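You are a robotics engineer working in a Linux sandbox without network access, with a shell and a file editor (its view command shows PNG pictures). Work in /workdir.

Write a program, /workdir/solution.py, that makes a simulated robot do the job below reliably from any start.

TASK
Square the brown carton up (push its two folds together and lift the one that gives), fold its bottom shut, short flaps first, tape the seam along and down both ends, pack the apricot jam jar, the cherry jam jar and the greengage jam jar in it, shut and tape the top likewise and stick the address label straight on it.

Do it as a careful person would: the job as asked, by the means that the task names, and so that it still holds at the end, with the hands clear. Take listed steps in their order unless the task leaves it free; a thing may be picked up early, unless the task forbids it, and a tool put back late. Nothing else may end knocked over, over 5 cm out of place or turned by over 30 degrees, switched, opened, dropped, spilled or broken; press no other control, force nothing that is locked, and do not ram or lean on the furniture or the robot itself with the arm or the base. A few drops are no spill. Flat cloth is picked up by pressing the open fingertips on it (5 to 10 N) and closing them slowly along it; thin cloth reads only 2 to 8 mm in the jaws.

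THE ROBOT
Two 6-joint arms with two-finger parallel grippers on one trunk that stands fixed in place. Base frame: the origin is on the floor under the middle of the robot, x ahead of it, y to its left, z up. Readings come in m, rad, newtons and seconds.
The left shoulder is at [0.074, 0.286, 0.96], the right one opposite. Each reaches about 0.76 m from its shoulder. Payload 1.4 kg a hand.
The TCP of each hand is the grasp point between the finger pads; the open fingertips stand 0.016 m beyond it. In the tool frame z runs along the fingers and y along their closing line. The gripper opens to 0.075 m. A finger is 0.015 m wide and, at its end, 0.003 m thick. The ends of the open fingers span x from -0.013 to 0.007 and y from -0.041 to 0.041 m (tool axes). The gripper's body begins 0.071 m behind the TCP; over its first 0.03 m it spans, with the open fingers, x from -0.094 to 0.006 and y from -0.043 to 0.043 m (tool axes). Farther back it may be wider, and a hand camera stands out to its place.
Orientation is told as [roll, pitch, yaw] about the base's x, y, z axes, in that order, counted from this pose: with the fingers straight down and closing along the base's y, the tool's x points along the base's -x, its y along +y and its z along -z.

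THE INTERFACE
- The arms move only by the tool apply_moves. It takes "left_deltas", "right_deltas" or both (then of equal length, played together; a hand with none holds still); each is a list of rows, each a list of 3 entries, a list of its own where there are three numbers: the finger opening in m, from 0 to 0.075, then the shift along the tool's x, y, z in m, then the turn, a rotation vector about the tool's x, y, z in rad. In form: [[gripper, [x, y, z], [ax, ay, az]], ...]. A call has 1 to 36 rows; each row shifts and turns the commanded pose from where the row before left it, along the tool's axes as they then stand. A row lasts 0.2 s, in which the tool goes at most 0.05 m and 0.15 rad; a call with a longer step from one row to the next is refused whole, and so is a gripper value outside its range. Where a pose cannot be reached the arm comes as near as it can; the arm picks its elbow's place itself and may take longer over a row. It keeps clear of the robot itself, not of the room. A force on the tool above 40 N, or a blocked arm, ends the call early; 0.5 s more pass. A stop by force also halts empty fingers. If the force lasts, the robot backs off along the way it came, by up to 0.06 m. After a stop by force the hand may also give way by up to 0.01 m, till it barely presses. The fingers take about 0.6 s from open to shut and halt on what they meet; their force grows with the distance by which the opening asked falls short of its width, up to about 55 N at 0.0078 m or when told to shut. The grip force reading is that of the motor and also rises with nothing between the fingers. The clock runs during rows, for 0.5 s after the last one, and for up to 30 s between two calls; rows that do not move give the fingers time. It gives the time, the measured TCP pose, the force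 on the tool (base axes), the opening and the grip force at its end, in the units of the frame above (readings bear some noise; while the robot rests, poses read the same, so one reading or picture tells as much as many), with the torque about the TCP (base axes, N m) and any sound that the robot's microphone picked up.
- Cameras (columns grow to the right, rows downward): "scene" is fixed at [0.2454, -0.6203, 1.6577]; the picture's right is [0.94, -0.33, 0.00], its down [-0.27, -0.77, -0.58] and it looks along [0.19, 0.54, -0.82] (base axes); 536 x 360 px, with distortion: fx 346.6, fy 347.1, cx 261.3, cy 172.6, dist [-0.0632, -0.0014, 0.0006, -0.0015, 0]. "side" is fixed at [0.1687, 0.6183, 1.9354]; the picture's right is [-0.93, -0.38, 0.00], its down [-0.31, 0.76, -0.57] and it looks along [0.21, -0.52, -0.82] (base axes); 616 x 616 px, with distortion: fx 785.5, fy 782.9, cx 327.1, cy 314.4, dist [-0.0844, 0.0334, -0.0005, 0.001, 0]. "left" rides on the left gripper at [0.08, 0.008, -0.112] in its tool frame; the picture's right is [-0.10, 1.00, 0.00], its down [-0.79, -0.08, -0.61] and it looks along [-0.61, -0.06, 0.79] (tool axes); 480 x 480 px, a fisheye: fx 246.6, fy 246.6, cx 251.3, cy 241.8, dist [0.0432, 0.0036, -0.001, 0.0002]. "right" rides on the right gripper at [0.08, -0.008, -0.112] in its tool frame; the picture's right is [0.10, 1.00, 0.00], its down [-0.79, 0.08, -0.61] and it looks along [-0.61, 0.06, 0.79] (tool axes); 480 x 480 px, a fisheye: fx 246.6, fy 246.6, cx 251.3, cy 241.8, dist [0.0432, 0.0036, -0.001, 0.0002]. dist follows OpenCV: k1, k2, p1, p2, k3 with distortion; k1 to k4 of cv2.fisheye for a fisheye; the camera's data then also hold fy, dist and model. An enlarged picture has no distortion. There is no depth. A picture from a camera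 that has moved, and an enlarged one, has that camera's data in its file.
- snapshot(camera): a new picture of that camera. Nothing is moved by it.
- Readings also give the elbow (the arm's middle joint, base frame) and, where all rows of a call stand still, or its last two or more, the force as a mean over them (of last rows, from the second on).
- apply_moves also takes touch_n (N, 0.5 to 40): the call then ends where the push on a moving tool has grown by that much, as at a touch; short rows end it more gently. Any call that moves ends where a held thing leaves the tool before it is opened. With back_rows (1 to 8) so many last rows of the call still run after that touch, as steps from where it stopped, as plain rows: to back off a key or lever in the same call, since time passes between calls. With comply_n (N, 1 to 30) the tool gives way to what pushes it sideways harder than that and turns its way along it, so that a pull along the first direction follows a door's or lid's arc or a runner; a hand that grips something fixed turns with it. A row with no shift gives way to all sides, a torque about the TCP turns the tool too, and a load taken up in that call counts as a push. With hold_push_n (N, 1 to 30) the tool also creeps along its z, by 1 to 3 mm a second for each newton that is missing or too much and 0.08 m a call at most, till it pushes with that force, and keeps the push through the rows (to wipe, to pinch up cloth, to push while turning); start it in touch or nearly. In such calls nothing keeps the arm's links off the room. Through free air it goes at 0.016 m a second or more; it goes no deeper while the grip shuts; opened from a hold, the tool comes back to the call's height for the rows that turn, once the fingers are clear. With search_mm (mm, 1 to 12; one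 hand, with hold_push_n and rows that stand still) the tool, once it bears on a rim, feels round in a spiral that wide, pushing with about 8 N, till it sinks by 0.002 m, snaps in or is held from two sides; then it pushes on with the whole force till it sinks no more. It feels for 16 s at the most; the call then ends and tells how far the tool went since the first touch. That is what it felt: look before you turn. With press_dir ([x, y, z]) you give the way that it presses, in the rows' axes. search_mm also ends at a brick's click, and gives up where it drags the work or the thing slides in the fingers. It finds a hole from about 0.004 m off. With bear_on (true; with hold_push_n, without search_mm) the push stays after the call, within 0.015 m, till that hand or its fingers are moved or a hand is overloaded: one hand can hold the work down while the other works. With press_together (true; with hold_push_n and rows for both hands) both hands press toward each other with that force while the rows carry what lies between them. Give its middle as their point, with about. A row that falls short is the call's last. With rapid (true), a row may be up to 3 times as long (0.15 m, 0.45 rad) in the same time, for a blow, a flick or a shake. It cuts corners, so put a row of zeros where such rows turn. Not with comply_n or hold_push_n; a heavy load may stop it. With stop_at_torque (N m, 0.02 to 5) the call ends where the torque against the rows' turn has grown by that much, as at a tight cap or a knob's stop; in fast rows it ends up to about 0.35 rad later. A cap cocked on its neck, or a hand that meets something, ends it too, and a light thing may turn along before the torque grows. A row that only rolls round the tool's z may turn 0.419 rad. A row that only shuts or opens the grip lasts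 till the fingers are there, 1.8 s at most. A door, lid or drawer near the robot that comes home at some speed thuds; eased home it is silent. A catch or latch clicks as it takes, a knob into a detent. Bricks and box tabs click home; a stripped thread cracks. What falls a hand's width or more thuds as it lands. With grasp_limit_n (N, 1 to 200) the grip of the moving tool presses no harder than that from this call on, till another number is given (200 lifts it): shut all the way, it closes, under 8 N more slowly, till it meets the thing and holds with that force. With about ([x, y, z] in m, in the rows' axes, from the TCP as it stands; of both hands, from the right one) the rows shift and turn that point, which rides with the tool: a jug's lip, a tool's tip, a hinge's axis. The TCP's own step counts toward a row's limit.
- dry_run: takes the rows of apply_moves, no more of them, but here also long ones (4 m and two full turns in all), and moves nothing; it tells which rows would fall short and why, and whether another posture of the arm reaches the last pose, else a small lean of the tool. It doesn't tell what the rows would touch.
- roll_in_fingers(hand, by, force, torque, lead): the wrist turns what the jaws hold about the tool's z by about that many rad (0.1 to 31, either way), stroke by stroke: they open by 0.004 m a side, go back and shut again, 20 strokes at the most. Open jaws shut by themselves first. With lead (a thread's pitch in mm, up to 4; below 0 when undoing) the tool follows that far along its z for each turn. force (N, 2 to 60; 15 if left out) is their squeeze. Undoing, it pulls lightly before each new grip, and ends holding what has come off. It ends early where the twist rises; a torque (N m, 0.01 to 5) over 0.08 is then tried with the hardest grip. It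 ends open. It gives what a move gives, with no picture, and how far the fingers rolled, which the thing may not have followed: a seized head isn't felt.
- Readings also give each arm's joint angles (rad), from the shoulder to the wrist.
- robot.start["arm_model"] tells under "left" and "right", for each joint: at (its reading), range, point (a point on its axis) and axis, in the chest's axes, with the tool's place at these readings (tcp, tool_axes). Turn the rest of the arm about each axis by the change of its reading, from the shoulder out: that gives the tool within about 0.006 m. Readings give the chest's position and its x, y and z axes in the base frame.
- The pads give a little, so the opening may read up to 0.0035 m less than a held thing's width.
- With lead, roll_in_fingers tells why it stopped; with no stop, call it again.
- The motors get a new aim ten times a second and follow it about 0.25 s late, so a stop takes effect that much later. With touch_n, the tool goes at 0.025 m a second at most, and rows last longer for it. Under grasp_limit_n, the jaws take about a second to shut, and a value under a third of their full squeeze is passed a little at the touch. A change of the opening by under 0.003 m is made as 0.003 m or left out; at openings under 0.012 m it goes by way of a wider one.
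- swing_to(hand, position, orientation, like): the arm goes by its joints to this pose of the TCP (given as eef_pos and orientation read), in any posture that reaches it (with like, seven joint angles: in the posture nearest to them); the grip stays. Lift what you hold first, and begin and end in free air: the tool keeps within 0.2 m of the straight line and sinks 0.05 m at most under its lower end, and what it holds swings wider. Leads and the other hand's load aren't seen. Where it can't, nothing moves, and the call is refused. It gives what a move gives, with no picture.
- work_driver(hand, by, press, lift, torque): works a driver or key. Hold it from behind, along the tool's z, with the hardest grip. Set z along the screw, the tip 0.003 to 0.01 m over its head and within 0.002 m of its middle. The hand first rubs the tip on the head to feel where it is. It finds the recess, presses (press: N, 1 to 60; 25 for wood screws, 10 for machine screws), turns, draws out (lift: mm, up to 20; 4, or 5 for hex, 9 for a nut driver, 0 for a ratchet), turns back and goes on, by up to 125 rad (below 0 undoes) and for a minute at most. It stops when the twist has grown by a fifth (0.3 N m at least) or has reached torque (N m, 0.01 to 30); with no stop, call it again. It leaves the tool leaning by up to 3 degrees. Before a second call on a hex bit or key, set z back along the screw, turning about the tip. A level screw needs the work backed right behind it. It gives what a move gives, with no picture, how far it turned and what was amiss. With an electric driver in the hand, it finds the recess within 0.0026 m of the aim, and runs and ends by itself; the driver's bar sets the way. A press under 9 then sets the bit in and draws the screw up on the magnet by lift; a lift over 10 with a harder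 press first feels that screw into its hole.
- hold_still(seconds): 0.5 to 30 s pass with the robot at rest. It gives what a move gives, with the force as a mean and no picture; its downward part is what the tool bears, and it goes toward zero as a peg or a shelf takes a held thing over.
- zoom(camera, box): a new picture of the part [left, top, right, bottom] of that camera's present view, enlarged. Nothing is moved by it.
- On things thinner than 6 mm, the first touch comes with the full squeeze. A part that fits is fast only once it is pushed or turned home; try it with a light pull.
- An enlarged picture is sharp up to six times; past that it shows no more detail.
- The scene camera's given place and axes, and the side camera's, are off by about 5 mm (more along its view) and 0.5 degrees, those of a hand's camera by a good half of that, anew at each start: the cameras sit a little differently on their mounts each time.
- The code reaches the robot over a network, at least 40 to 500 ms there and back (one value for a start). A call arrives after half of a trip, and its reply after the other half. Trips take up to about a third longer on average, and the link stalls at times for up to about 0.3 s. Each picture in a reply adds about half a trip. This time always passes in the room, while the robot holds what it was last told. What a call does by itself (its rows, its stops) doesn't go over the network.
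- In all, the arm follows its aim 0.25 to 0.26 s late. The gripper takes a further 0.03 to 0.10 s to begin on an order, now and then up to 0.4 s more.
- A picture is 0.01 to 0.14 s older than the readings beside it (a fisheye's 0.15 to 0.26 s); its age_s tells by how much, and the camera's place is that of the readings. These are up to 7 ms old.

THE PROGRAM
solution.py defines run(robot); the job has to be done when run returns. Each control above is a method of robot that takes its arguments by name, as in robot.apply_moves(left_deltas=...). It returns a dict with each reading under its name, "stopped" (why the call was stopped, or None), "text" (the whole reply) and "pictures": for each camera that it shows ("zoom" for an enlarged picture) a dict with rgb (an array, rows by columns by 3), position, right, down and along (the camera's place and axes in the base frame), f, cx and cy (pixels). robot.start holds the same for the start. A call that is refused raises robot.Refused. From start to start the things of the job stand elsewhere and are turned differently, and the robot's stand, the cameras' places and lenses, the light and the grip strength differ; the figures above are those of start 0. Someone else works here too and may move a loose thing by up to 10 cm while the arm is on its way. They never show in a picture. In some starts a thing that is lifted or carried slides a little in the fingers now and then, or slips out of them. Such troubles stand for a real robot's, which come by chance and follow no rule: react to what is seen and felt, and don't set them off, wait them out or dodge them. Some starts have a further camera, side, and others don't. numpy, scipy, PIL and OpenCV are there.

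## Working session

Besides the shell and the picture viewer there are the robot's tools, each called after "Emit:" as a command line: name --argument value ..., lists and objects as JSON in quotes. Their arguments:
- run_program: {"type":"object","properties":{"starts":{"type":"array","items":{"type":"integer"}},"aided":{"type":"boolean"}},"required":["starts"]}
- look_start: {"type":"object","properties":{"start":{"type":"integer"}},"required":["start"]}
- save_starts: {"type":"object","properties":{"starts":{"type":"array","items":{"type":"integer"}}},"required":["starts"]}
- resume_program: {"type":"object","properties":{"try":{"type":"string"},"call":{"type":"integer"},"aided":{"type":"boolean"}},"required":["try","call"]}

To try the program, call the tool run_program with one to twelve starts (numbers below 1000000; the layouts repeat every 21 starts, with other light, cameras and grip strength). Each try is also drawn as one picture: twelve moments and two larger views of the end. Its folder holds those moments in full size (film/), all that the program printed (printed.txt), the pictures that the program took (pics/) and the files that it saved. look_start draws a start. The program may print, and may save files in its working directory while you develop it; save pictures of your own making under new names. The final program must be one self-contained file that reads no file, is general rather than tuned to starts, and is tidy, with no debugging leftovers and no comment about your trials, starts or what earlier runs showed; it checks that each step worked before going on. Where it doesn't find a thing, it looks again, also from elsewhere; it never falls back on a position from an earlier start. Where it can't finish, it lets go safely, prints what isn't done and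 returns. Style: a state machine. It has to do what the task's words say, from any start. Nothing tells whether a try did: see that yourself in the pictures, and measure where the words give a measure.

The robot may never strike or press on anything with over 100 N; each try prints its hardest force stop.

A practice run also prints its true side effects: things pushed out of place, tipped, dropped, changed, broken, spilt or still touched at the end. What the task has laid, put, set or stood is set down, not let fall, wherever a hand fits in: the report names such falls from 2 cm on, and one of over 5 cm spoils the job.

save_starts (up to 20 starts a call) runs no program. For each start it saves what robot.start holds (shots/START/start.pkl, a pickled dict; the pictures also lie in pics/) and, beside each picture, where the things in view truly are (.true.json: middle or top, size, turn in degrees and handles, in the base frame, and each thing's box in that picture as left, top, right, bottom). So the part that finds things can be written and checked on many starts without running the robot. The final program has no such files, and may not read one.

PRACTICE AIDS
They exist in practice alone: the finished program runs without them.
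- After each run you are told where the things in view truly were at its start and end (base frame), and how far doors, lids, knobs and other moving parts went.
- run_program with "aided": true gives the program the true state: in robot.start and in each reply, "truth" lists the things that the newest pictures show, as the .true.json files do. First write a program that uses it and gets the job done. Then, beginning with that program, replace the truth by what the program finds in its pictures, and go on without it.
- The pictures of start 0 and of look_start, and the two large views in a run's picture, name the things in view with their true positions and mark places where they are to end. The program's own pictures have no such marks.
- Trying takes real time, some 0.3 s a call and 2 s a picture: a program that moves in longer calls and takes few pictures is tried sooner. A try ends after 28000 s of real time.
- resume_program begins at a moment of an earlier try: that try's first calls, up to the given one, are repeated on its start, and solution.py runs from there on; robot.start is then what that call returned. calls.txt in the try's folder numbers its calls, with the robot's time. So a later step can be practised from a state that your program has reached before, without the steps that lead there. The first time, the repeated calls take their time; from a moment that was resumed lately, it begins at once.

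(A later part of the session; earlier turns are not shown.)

```bash
cd /workdir; cat > /tmp/g.sh <<'E'
# usage: g.sh run start regex-from nth count
sed -E 's/deg \[[^]]*\]//; s/ +/ /g; s/\[ /[/g; s/\. / /g; s/\.\]/]/g; s/; the commanded pose is now the measured one//; s/ [0-9.]+s$//; s/approached as far as the arm can//; s/\(the readings are from after the stop\)//' /workdir/runs/$1_start$2/log.txt | awk -v a="$3" -v n=$4 -v c=$5 '$0~a{k++} k>=n{print; if(++m>=c) exit}' | grep -v '^ [a-z]*=' | cut -c1-130
E
chmod +x /tmp/g.sh; for s in 23 26 29 32; do echo "#### $s"; /tmp/g.sh 096 $s '== pack' 1 400 | awk '/== aim_gun/{p=1} p' | head -48; done
```

```text
#### 23
== aim_gun call 444 t=747.8
 see [448] carton l 0.025 score 0.41 (0.474 -0.008) yaw -34.9 skew -0.00 [88, 88, 48, 27] | err 8 -2 yaw 1.1 skew -0.01 true 87 86
== crease_long call 449 t=756.6
 see [453] carton lss 0.025 score 0.28 (0.475 -0.002) yaw -35.1 skew -0.01 [88, 88, 48, 27] | err 8 4 yaw 0.9 skew -0.02 true 87 8
shut l p [0.374 -0.005 0.88 ] err [-0 -3 3] F [-3.1 2.3 1.6] w 0.0027 m 0.50
36 l p [0.378 0.002 0.875] err [-0 -1 2] F [-0.4 -0.6 6 ] w 0.0027 m 0.52
72 l p [0.409 0.02 0.889] err [22 4 36] F [-5.7 6.2 17.7] w 0.0041 m 0.12
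 let go bbf=90 btf=48 bw=90 ftf=28 lbf=90 ltf=86 lw=90 rbf=90 rtf=87 rw=90 None None tilt 90
== aim_gun call 463 t=781.5
 see [467] carton l 0.025 score 0.43 (0.477 -0.010) yaw -37.0 skew -0.01 [88, 88, 48, 29] | err 8 -3 yaw 1.0 skew -0.02 true 87 86
== crease_long call 468 t=788.3
 see [472] carton lss 0.025 score 0.26 (0.476 -0.001) yaw -37.3 skew -0.01 [88, 88, 48, 28] | err 7 5 yaw 0.7 skew -0.01 true 87 8
 see [472] carton lss 0.025 score 0.26 (0.476 -0.001) yaw -37.3 skew -0.01 [88, 88, 48, 28] | err 7 5 yaw 0.7 skew -0.01 true 87 8
 see [472] carton lss 0.12 score 0.26 (0.476 -0.001) yaw -37.1 skew 0.00 [88, 88, 48, 28] | err 7 5 yaw 0.9 skew -0.01 true 87 86 
shut l p [0.375 0.002 0.881] err [-1 -2 4] F [-3.7 2.3 2.4] w 0.0027 m 0.53
36 l p [0.378 0.008 0.876] err [-1 -1 2] F [1.8 -0.7 5.8] w 0.0027 m 0.52
72 l p [0.408 0.026 0.887] err [20 6 34] F [-5.6 6.1 16.6] w 0.0051 m 0.15
 let go bbf=90 btf=48 bw=90 ftf=30 lbf=90 ltf=86 lw=90 rbf=90 rtf=87 rw=90 None None tilt 90
== aim_gun call 482 t=815.2
 see [486] carton l 0.025 score 0.45 (0.480 -0.011) yaw -41.7 skew -0.01 [88, 88, 48, 31] | err 10 -1 yaw 0.3 skew -0.02 true 87 8
roller 0.31 -0.010 [-4 -16 6]
== shut_flaps call 488 t=821.6
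hold l p [0.406 0.032 0.837] err [-12 -5 -3] F [-2.3 -0.2 21 ] w 0.0551 m 0.97
== feel_top call 491 t=826.9
level [85 -28 6] true [79 -47 12] 
== tape_far_end call 494 t=832.1
roll 0.132 -0.046 -10 0 0 at [137 9 -46] true [134 -10 -46] F [2 2 -5] 
roll 0.121 -0.044 -10 1 0 at [116 7 -51] true [112 -14 -51] F [2 2 -5] rip
roll 0.117 -0.043 -10 6 0 at [111 6 -46] true [112 -14 -46] F [8 2 -5] snap, rip
roll 0.117 -0.026 -10 7 0 at [110 9 -28] true [113 -10 -29] F [6 0 -7] rip
roll 0.117 -0.011 -10 6 0 at [110 10 -12] true [113 -10 -14] F [6 -1 -6] rip
roll 0.114 -0.006 -10 1 0 at [114 13 -4] true [112 -7 -4] F [0 -0 -5] 
roll 0.112 0.018 -5 0 0 at [119 15 24] true [116 -4 24] F [3 2 -4] 
roll 0.093 0.018 0 0 0 at [92 11 18] true [88 -10 19] F [1 2 -4] 
roll 0.093 0.012 0 0 9 at [94 8 9] true [89 -13 12] F [0 -1 7] rip
roll 0.068 0.012 0 1.2 9 at [71 11 10] true [68 -7 12] F [2 1 5] rip
== tape_seam call 505 t=847.0
roll 0.048 0.012 0 1.2 9 at [49 9 10] true [46 -11 12] F [2 0 4] rip
roll 0.027 0.012 0 1.2 9 at [26 9 9] true [24 -9 12] F [1 1 5] rip
steady l p [0.505 0.042 0.839] err [-1 2 -1] F [-0.7 1.1 13.7] w 0.0507 m 0.10
roll -0.015 0.012 16 1.2 9 at [-22 10 10] true [-25 -8 12] F [2 2 4] rip
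!! [511] None ['the left forearm leant on something, up to 4 N']
roll -0.050 0.012 36 1.2 9 at [-51 15 11] true [-54 -3 11] F [4 -3 6] rip
== tape_near_end call 511 t=860.6
!! [512] None ['the left forearm leant on something, up to 16 N']
roll -0.072 0.012 54 1.2 9 at [-46 6 16] true [-53 -15 13] F [15 -3 6] 
!! [513] None ['the left forearm leant on something, up to 21 N']
roll -0.090 0.012 54 1.2 7 at [-52 -10 17] true [-58 -31 13] F [19 -11 4] 
#### 26
== aim_gun call 455 t=734.1
 see [459] carton l 0.025 score 0.31 (0.468 0.054) yaw -31.2 skew -0.02 [88, 88, 51, 23] | err 3 5 yaw 0.8 skew -0.03 true 87 86 4
== crease_long call 460 t=742.1
 see [464] carton lss 0.025 score 0.24 (0.470 0.054) yaw -32.1 skew 0.00 [88, 88, 48, 18] | err 4 5 yaw -0.1 skew -0.01 true 87 86
 see [464] carton lss 0.025 score 0.24 (0.470 0.054) yaw -32.1 skew 0.00 [88, 88, 48, 18] | err 4 5 yaw -0.1 skew -0.01 true 87 86
 see [464] carton lss 0.12 score 0.25 (0.470 0.054) yaw -32.0 skew -0.01 [88, 88, 48, 18] | err 5 5 yaw 0.0 skew -0.02 true 87 86 
shut l p [0.366 0.042 0.882] err [-1 -2 2] F [-3 3 1.5] w 0.0025 m 0.44
36 l p [0.372 0.053 0.874] err [-2 -1 1] F [-0.2 -0.7 4.5] w 0.0025 m 0.43
72 l p [0.401 0.073 0.887] err [20 6 34] F [-6.6 5.2 20.6] w 0.0042 m 0.11
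 let go btf=48 bw=91 fbf=90 ftf=28 lbf=90 ltf=86 lw=89 rtf=87 rw=89 None None tilt 90
== aim_gun call 474 t=768.4
 see [478] carton l 0.025 score 0.28 (0.475 0.058) yaw -33.1 skew -0.01 [88, 88, 52, 25] | err 4 6 yaw 1.9 skew -0.02 true 87 86 4
== crease_long call 479 t=775.0
 see [483] carton lss 0.025 score 0.24 (0.474 0.057) yaw -34.5 skew -0.01 [88, 88, 47, 17] | err 3 5 yaw 0.5 skew -0.02 true 87 86
 see [483] carton lss 0.025 score 0.24 (0.474 0.057) yaw -34.5 skew -0.01 [88, 88, 47, 17] | err 3 5 yaw 0.5 skew -0.02 true 87 86
 see [483] carton lss 0.12 score 0.24 (0.475 0.057) yaw -34.5 skew -0.01 [88, 88, 47, 17] | err 4 5 yaw 0.5 skew -0.02 true 87 86 
shut l p [0.369 0.048 0.878] err [-1 -2 -2] F [-2.5 1.8 0.4] w 0.0025 m 0.43
36 l p [0.376 0.06 0.87 ] err [-2 -1 -3] F [2.5 -0.6 6.1] w 0.0025 m 0.41
72 l p [0.405 0.08 0.886] err [19 6 32] F [-7.4 5.8 20.6] w 0.0042 m 0.09
 let go btf=48 bw=91 fbf=90 ftf=28 lbf=90 ltf=86 lw=89 rbf=90 rtf=87 rw=89 None None tilt 90
== aim_gun call 493 t=801.5
 see [497] carton l 0.025 score 0.27 (0.484 0.058) yaw -34.9 skew 0.02 [88, 88, 52, 25] | err 5 2 yaw 2.1 skew 0.01 true 87 86 48 
roller 0.36 -0.019 [1 -24 0]
== shut_flaps call 499 t=807.5
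hold l p [0.407 0.092 0.836] err [-10 -6 -4] F [-2.2 -1.9 21.7] w 0.0544 m 1.07
== feel_top call 503 t=813.7
level [84 -14 11] true [84 -35 12] 
== tape_far_end call 506 t=819.4
roll 0.132 -0.046 -10 0 0 at [130 19 -50] true [132 -6 -51] F [2 3 -4] 
roll 0.121 -0.044 -10 1 0 at [116 18 -54] true [118 -7 -56] F [4 2 -5] 
roll 0.117 -0.043 -10 6 0 at [110 17 -46] true [118 -7 -48] F [8 2 -5] rip, snap, rip
roll 0.117 -0.026 -10 7 0 at [109 17 -29] true [119 -8 -32] F [7 -1 -6] rip
roll 0.117 -0.011 -10 6 0 at [110 19 -13] true [118 -4 -16] F [5 -1 -6] rip
roll 0.114 -0.006 -10 1 0 at [114 21 -5] true [119 -4 -8] F [2 0 -5] 
roll 0.112 0.018 -5 0 0 at [115 24 24] true [119 1 22] F [1 3 -5] 
roll 0.093 0.018 0 0 0 at [91 18 20] true [95 -5 18] F [2 3 -4] 
roll 0.093 0.012 0 0 9 at [93 18 9] true [97 -2 12] F [-0 -1 7] rip
roll 0.068 0.012 0 1.2 9 at [70 21 10] true [74 -1 13] F [2 2 5] rip
== tape_seam call 517 t=833.7
roll 0.048 0.012 0 1.2 9 at [49 20 10] true [55 -3 12] F [2 1 5] rip
roll 0.027 0.012 0 1.2 9 at [28 19 10] true [33 -1 12] F [2 1 5] rip
steady l p [0.505 0.116 0.838] err [2 4 -2] F [3.1 2.4 17.7] w 0.0504 m 0.18
roll -0.015 0.012 16 1.2 9 at [-21 18 10] true [-15 -1 13] F [2 2 4] rip
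!! [523] None ['the left forearm leant on something, up to 7 N']
roll -0.050 0.012 36 1.2 9 at [-43 18 10] true [-39 -3 12] F [6 -1 6] rip
== tape_near_end call 523 t=847.4
!! [524] stopped in row 11 (right hand): the arm was blocked ['the left forearm leant on something, up to 18 N']
roll -0.072 0.012 54 1.2 9 at [-24 7 16] true [-30 -14 13] F [2 -2 0] 
#### 29
== aim_gun call 395 t=681.3
 see [399] carton l 0.025 score 0.43 (0.466 0.045) yaw -31.9 skew 0.00 [88, 88, 42, 28] | err 7 -6 yaw 1.1 skew -0.01 true 87 86 4
== crease_long call 400 t=690.0
 see [404] carton lss 0.025 score 0.36 (0.465 0.044) yaw -32.8 skew -0.01 [88, 88, 39, 28] | err 6 -7 yaw 0.2 skew -0.02 true 87 8
shut l p [0.366 0.041 0.877] err [1 0 -0] F [-1 2.5 -0.6] w 0.0026 m 0.43
36 l p [0.368 0.046 0.873] err [1 1 -1] F [1 -0.8 5.6] w 0.0026 m 0.43
72 l p [0.401 0.067 0.889] err [24 9 36] F [-7.3 8 20.9] w 0.0065 m 0.16
 let go btf=41 bw=90 ftf=28 lbf=90 ltf=86 lw=90 rtf=87 rw=90 None None tilt 90
== aim_gun call 414 t=714.8
 see [418] carton l 0.025 score 0.43 (0.468 0.041) yaw -36.7 skew -0.01 [88, 88, 42, 28] | err 7 -6 yaw -0.7 skew -0.01 true 87 86
== crease_long call 419 t=722.2
 see [423] carton lss 0.025 score 0.39 (0.463 0.045) yaw -36.6 skew -0.01 [88, 88, 40, 25] | err 2 -2 yaw -0.6 skew -0.01 true 87 
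shut l p [0.362 0.047 0.877] err [-0 -1 -1] F [-3.3 1.5 0.2] w 0.0026 m 0.40
36 l p [0.366 0.054 0.871] err [-0 1 -2] F [0.2 0.4 5 ] w 0.0026 m 0.39
72 l p [0.375 0.067 0.852] err [-1 2 -1] F [-2.1 0.4 4.9] w 0.0026 m 0.14
 let go btf=41 bw=90 ftf=37 lbf=90 ltf=86 lw=90 rbf=90 rtf=86 rw=90 None None tilt 90
== aim_gun call 432 t=746.9
 see [436] carton l 0.025 score 0.48 (0.471 0.040) yaw -36.3 skew -0.01 [88, 88, 40, 38] | err 8 -8 yaw -0.3 skew -0.02 true 86 86
roller 0.40 -0.015 [-10 -13 2]
== shut_flaps call 438 t=753.5
hold l p [0.401 0.087 0.833] err [-7 1 -7] F [-0.6 0.1 23.1] w 0.0553 m 1.01
== feel_top call 443 t=761.1
level [86 -23 7] true [76 -35 12] 
== tape_far_end call 446 t=766.5
roll 0.132 -0.046 -10 0 0 at [136 13 -47] true [127 0 -48] F [2 2 -5] 
roll 0.121 -0.044 -10 1 0 at [117 11 -56] true [110 -2 -57] F [2 2 -5] rip
roll 0.117 -0.043 -10 6 0 at [112 11 -49] true [110 -3 -51] F [6 -0 -6] 
roll 0.117 -0.026 -10 7 0 at [110 15 -26] true [109 0 -28] F [7 1 -6] snap, rip
roll 0.117 -0.011 -10 6 0 at [111 15 -14] true [110 3 -17] F [6 -1 -6] rip
roll 0.115 -0.006 -10 1 0 at [114 17 -3] true [110 4 -6] F [1 -1 -6] 
roll 0.113 0.018 -5 0 0 at [118 20 22] true [110 7 20] F [2 3 -4] 
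roll 0.094 0.018 0 0 0 at [94 15 19] true [87 2 17] F [2 2 -4] 
roll 0.094 0.012 0 0 9 at [95 14 9] true [88 4 11] F [-0 -1 7] rip
roll 0.068 0.012 0 1.2 9 at [72 17 10] true [66 4 12] F [2 2 3] rip
== tape_seam call 457 t=781.6
roll 0.048 0.012 0 1.2 9 at [48 16 10] true [43 4 11] F [1 1 5] rip
roll 0.027 0.012 0 1.2 9 at [27 15 10] true [21 3 12] F [1 1 5] rip
steady l p [0.492 0.095 0.836] err [0 1 -4] F [-0.3 0.6 15.7] w 0.0508 m 0.24
roll -0.015 0.012 16 1.2 9 at [-21 14 11] true [-28 3 11] F [1 2 5] rip
!! [463] None ['the left forearm leant on something, up to 7 N']
roll -0.050 0.012 36 1.2 9 at [-42 13 11] true [-47 -0 12] F [7 -2 6] rip
== tape_near_end call 463 t=795.3
!! [464] None ['the left forearm leant on something, up to 12 N']
roll -0.072 0.012 54 1.2 9 at [-53 1 10] true [-54 -14 12] F [7 -5 5] rip
!! [465] None ['the left upper arm leant on something, up to 15 N']
roll -0.090 0.012 54 1.2 7 at [-55 -14 12] true [-54 -14 12] F [12 -14 5] 
== back_off call 465 t=799.6
!! [466] None ['right hand out of reach, : row 5 (row 5: the arm would meet the other arm; short by 0.023 m and 0.017 rad)', 'the 
#### 32
== aim_gun call 384 t=744.9
 see [388] carton l 0.025 score 0.48 (0.461 -0.019) yaw -36.1 skew 0.00 [88, 88, 48, 25] | err 6 1 yaw 0.9 skew 0.00 true 87 87 48
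== crease_long call 389 t=754.5
 see [393] carton lss 0.025 score 0.42 (0.460 -0.020) yaw -35.9 skew 0.01 [88, 88, 55, 28] | err 5 0 yaw 1.1 skew 0.01 true 87 87 
shut l p [0.361 -0.017 0.88 ] err [2 -1 3] F [-1.9 1.1 0 ] w 0.0027 m 0.39
36 l p [0.365 -0.01 0.875] err [3 2 1] F [2.1 -1.4 6.2] w 0.0027 m 0.40
72 l p [0.392 0.006 0.885] err [21 6 32] F [-5.9 6.9 19.4] w 0.0043 m 0.09
 let go btf=48 bw=90 ftf=29 lbf=90 ltf=87 lw=90 rtf=87 rw=90 None None tilt 90
== aim_gun call 403 t=782.4
 see [407] carton l 0.025 score 0.48 (0.461 -0.023) yaw -38.6 skew 0.01 [88, 88, 48, 27] | err 8 -0 yaw 1.4 skew 0.00 true 87 87 4
== crease_long call 408 t=790.9
 see [412] carton lss 0.025 score 0.43 (0.458 -0.022) yaw -38.8 skew 0.01 [88, 88, 55, 28] | err 5 0 yaw 1.2 skew 0.00 true 87 87 
shut l p [0.359 -0.015 0.878] err [1 -1 1] F [-2 2.6 0.8] w 0.0027 m 0.41
36 l p [0.362 -0.009 0.874] err [2 1 0] F [2.1 -1.3 4.3] w 0.0027 m 0.43
72 l p [0.39 0.008 0.883] err [19 6 29] F [-1.6 0.4 7 ] w 0.005 m 0.13
 let go btf=48 bw=90 ftf=32 lbf=90 ltf=87 lw=90 rtf=87 rw=90 None None tilt 90
== aim_gun call 422 t=819.2
 see [426] carton l 0.025 score 0.54 (0.463 -0.025) yaw -41.4 skew -0.00 [88, 88, 48, 33] | err 6 -3 yaw 0.6 skew -0.01 true 87 87
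roller 0.44 -0.009 [-7 -12 -2]
== shut_flaps call 428 t=827.0
hold l p [0.385 0.017 0.837] err [-16 -6 -3] F [-1.7 -0.7 21.5] w 0.0553 m 0.97
== feel_top call 433 t=835.6
level [87 -24 11] true [84 -35 12] 
== tape_far_end call 436 t=842.1
roll 0.132 -0.046 -10 0 0 at [134 10 -47] true [130 -3 -48] F [2 1 -5] 
roll 0.121 -0.044 -10 1 0 at [120 7 -52] true [115 -8 -52] F [2 2 -5] rip
roll 0.117 -0.043 -10 6 0 at [113 7 -44] true [114 -6 -45] F [8 2 -5] snap, rip
roll 0.117 -0.026 -10 7 0 at [112 9 -27] true [114 -3 -29] F [6 -0 -7] rip
roll 0.117 -0.011 -10 6 0 at [112 9 -16] true [114 -3 -18] F [6 -1 -6] rip
roll 0.116 -0.006 -10 1 0 at [116 10 -6] true [114 -2 -8] F [1 -0 -5] 
roll 0.114 0.018 -5 0 0 at [121 14 24] true [119 0 22] F [3 2 -4] 
roll 0.095 0.018 0 0 0 at [95 8 20] true [90 -6 18] F [1 2 -4] 
roll 0.095 0.012 0 0 9 at [98 9 9] true [93 -6 12] F [-1 -1 7] rip
roll 0.068 0.012 0 1.2 9 at [69 10 10] true [66 -3 12] F [1 1 4] rip
== tape_seam call 447 t=859.2
roll 0.048 0.012 0 1.2 9 at [49 8 10] true [45 -4 12] F [2 2 4] rip
roll 0.027 0.012 0 1.2 9 at [26 9 10] true [23 -4 12] F [2 1 6] rip
steady l p [0.49 0.03 0.839] err [1 4 -1] F [0.5 1.2 12.8] w 0.051 m 0.10
roll -0.015 0.012 16 1.2 9 at [-23 8 11] true [-25 -4 11] F [2 2 4] rip, rip
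!! [453] None ['the left forearm leant on something, up to 4 N']
roll -0.050 0.012 36 1.2 9 at [-50 12 11] true [-49 -1 12] F [4 -0 5] rip
== tape_near_end call 453 t=874.2
!! [454] None ['the left forearm leant on something, up to 15 N']
roll -0.072 0.012 54 1.2 9 at [-44 2 16] true [-46 -14 13] F [16 -5 7] 
!! [455] None ['the left forearm leant on something, up to 21 N']
roll -0.090 0.012 54 1.2 7 at [-54 -15 17] true [-55 -32 13] F [21 -10 4] 
== back_off call 455 t=879.0
!! [456] None ['right hand out of reach, : row 4 (row 4: the arm would meet the other arm; short by 0.025 m and 0.052 rad)', 'the 
```

```bash
cd /workdir; ls; ls dev; wc -l dev/*.py; cat dev/mk.sh; cat /tmp/g.sh /tmp/f.sh
```

```text
__pycache__
dev
pics
runs
shots
solution.py
start0
ba0.py
ba1.py
ba2.py
ba3.py
bak094
bot0.py
col.py
dbg.py
dog.py
e1.py
e2.py
e_door.py
e_gun.py
e_long.py
e_over.py
e_pinhook.py
e_short.py
e_stand.py
e_tape.py
e_wedge.py
ev.py
job0.py
job1.py
job2.py
job3.py
kin.py
main.py
mk.sh
mock.py
mockall.sh
mont.py
motion.py
off.py
old
reg.py
see0.py
see1.py
see2.py
see3.py
shapes.py
top.py
    43 dev/ba0.py
    75 dev/ba1.py
     9 dev/ba2.py
    19 dev/ba3.py
    89 dev/bot0.py
    25 dev/col.py
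   177 dev/dbg.py
    21 dev/dog.py
    19 dev/e1.py
    62 dev/e2.py
    29 dev/e_door.py
    19 dev/e_gun.py
    19 dev/e_long.py
    19 dev/e_over.py
    27 dev/e_pinhook.py
    18 dev/e_short.py
    36 dev/e_stand.py
    51 dev/e_tape.py
    26 dev/e_wedge.py
    18 dev/ev.py
   111 dev/job0.py
   202 dev/job1.py
   442 dev/job2.py
   205 dev/job3.py
   135 dev/kin.py
     4 dev/main.py
    77 dev/mock.py
    11 dev/mont.py
   207 dev/motion.py
    17 dev/off.py
    47 dev/reg.py
    82 dev/see0.py
   106 dev/see1.py
   177 dev/see2.py
    74 dev/see3.py
    76 dev/shapes.py
     1 dev/top.py
  2775 total
#!/bin/bash
# usage: [RES=run/state_N.pkl] [FROM=state] [UNTIL=state] [DOG=s] ./mk.sh [extra files after dbg.py]
cd /workdir/dev; (cat kin.py motion.py shapes.py main.py $(ls see*.py 2>/dev/null) job?.py dbg.py "$@"; if [ -n "$RES" ]; then echo "STATE = '$(base64 -w0 /workdir/runs/$RES)'"; fi; [ -n "$FROM" ] && echo "FROM = '$FROM'"; [ -n "$UNTIL" ] && echo "UNTIL = '$UNTIL'"; sed "s/DOGTIME/${DOG:-600}/g" dog.py) > /workdir/solution.py; python3 -m py_compile /workdir/solution.py && echo ok; date
# usage: g.sh run start regex-from nth count
sed -E 's/deg \[[^]]*\]//; s/ +/ /g; s/\[ /[/g; s/\. / /g; s/\.\]/]/g; s/; the commanded pose is now the measured one//; s/ [0-9.]+s$//; s/approached as far as the arm can//; s/\(the readings are from after the stop\)//' /workdir/runs/$1_start$2/log.txt | awk -v a="$3" -v n=$4 -v c=$5 '$0~a{k++} k>=n{print; if(++m>=c) exit}' | grep -v '^ [a-z]*=' | cut -c1-130
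# usage: f.sh run start fromstate tostate
awk -v a="^== $3" -v b="^== $4" '$0~a{p=1} $0~b{p=0} p' /workdir/runs/$1_start$2/log.txt | sed -E 's/deg \[[^]]*\]//; s/ +/ /g; s/\[ /[/g; s/\. / /g; s/\.\]/]/g; s/; the commanded pose is now the measured one//; s/ btf=[-0-9]+ bw=[-0-9]+//; s/ [0-9.]+s$//; s/approached as far as the arm can//; s/\(the readings are from after the stop\)//' | cut -c1-175
```

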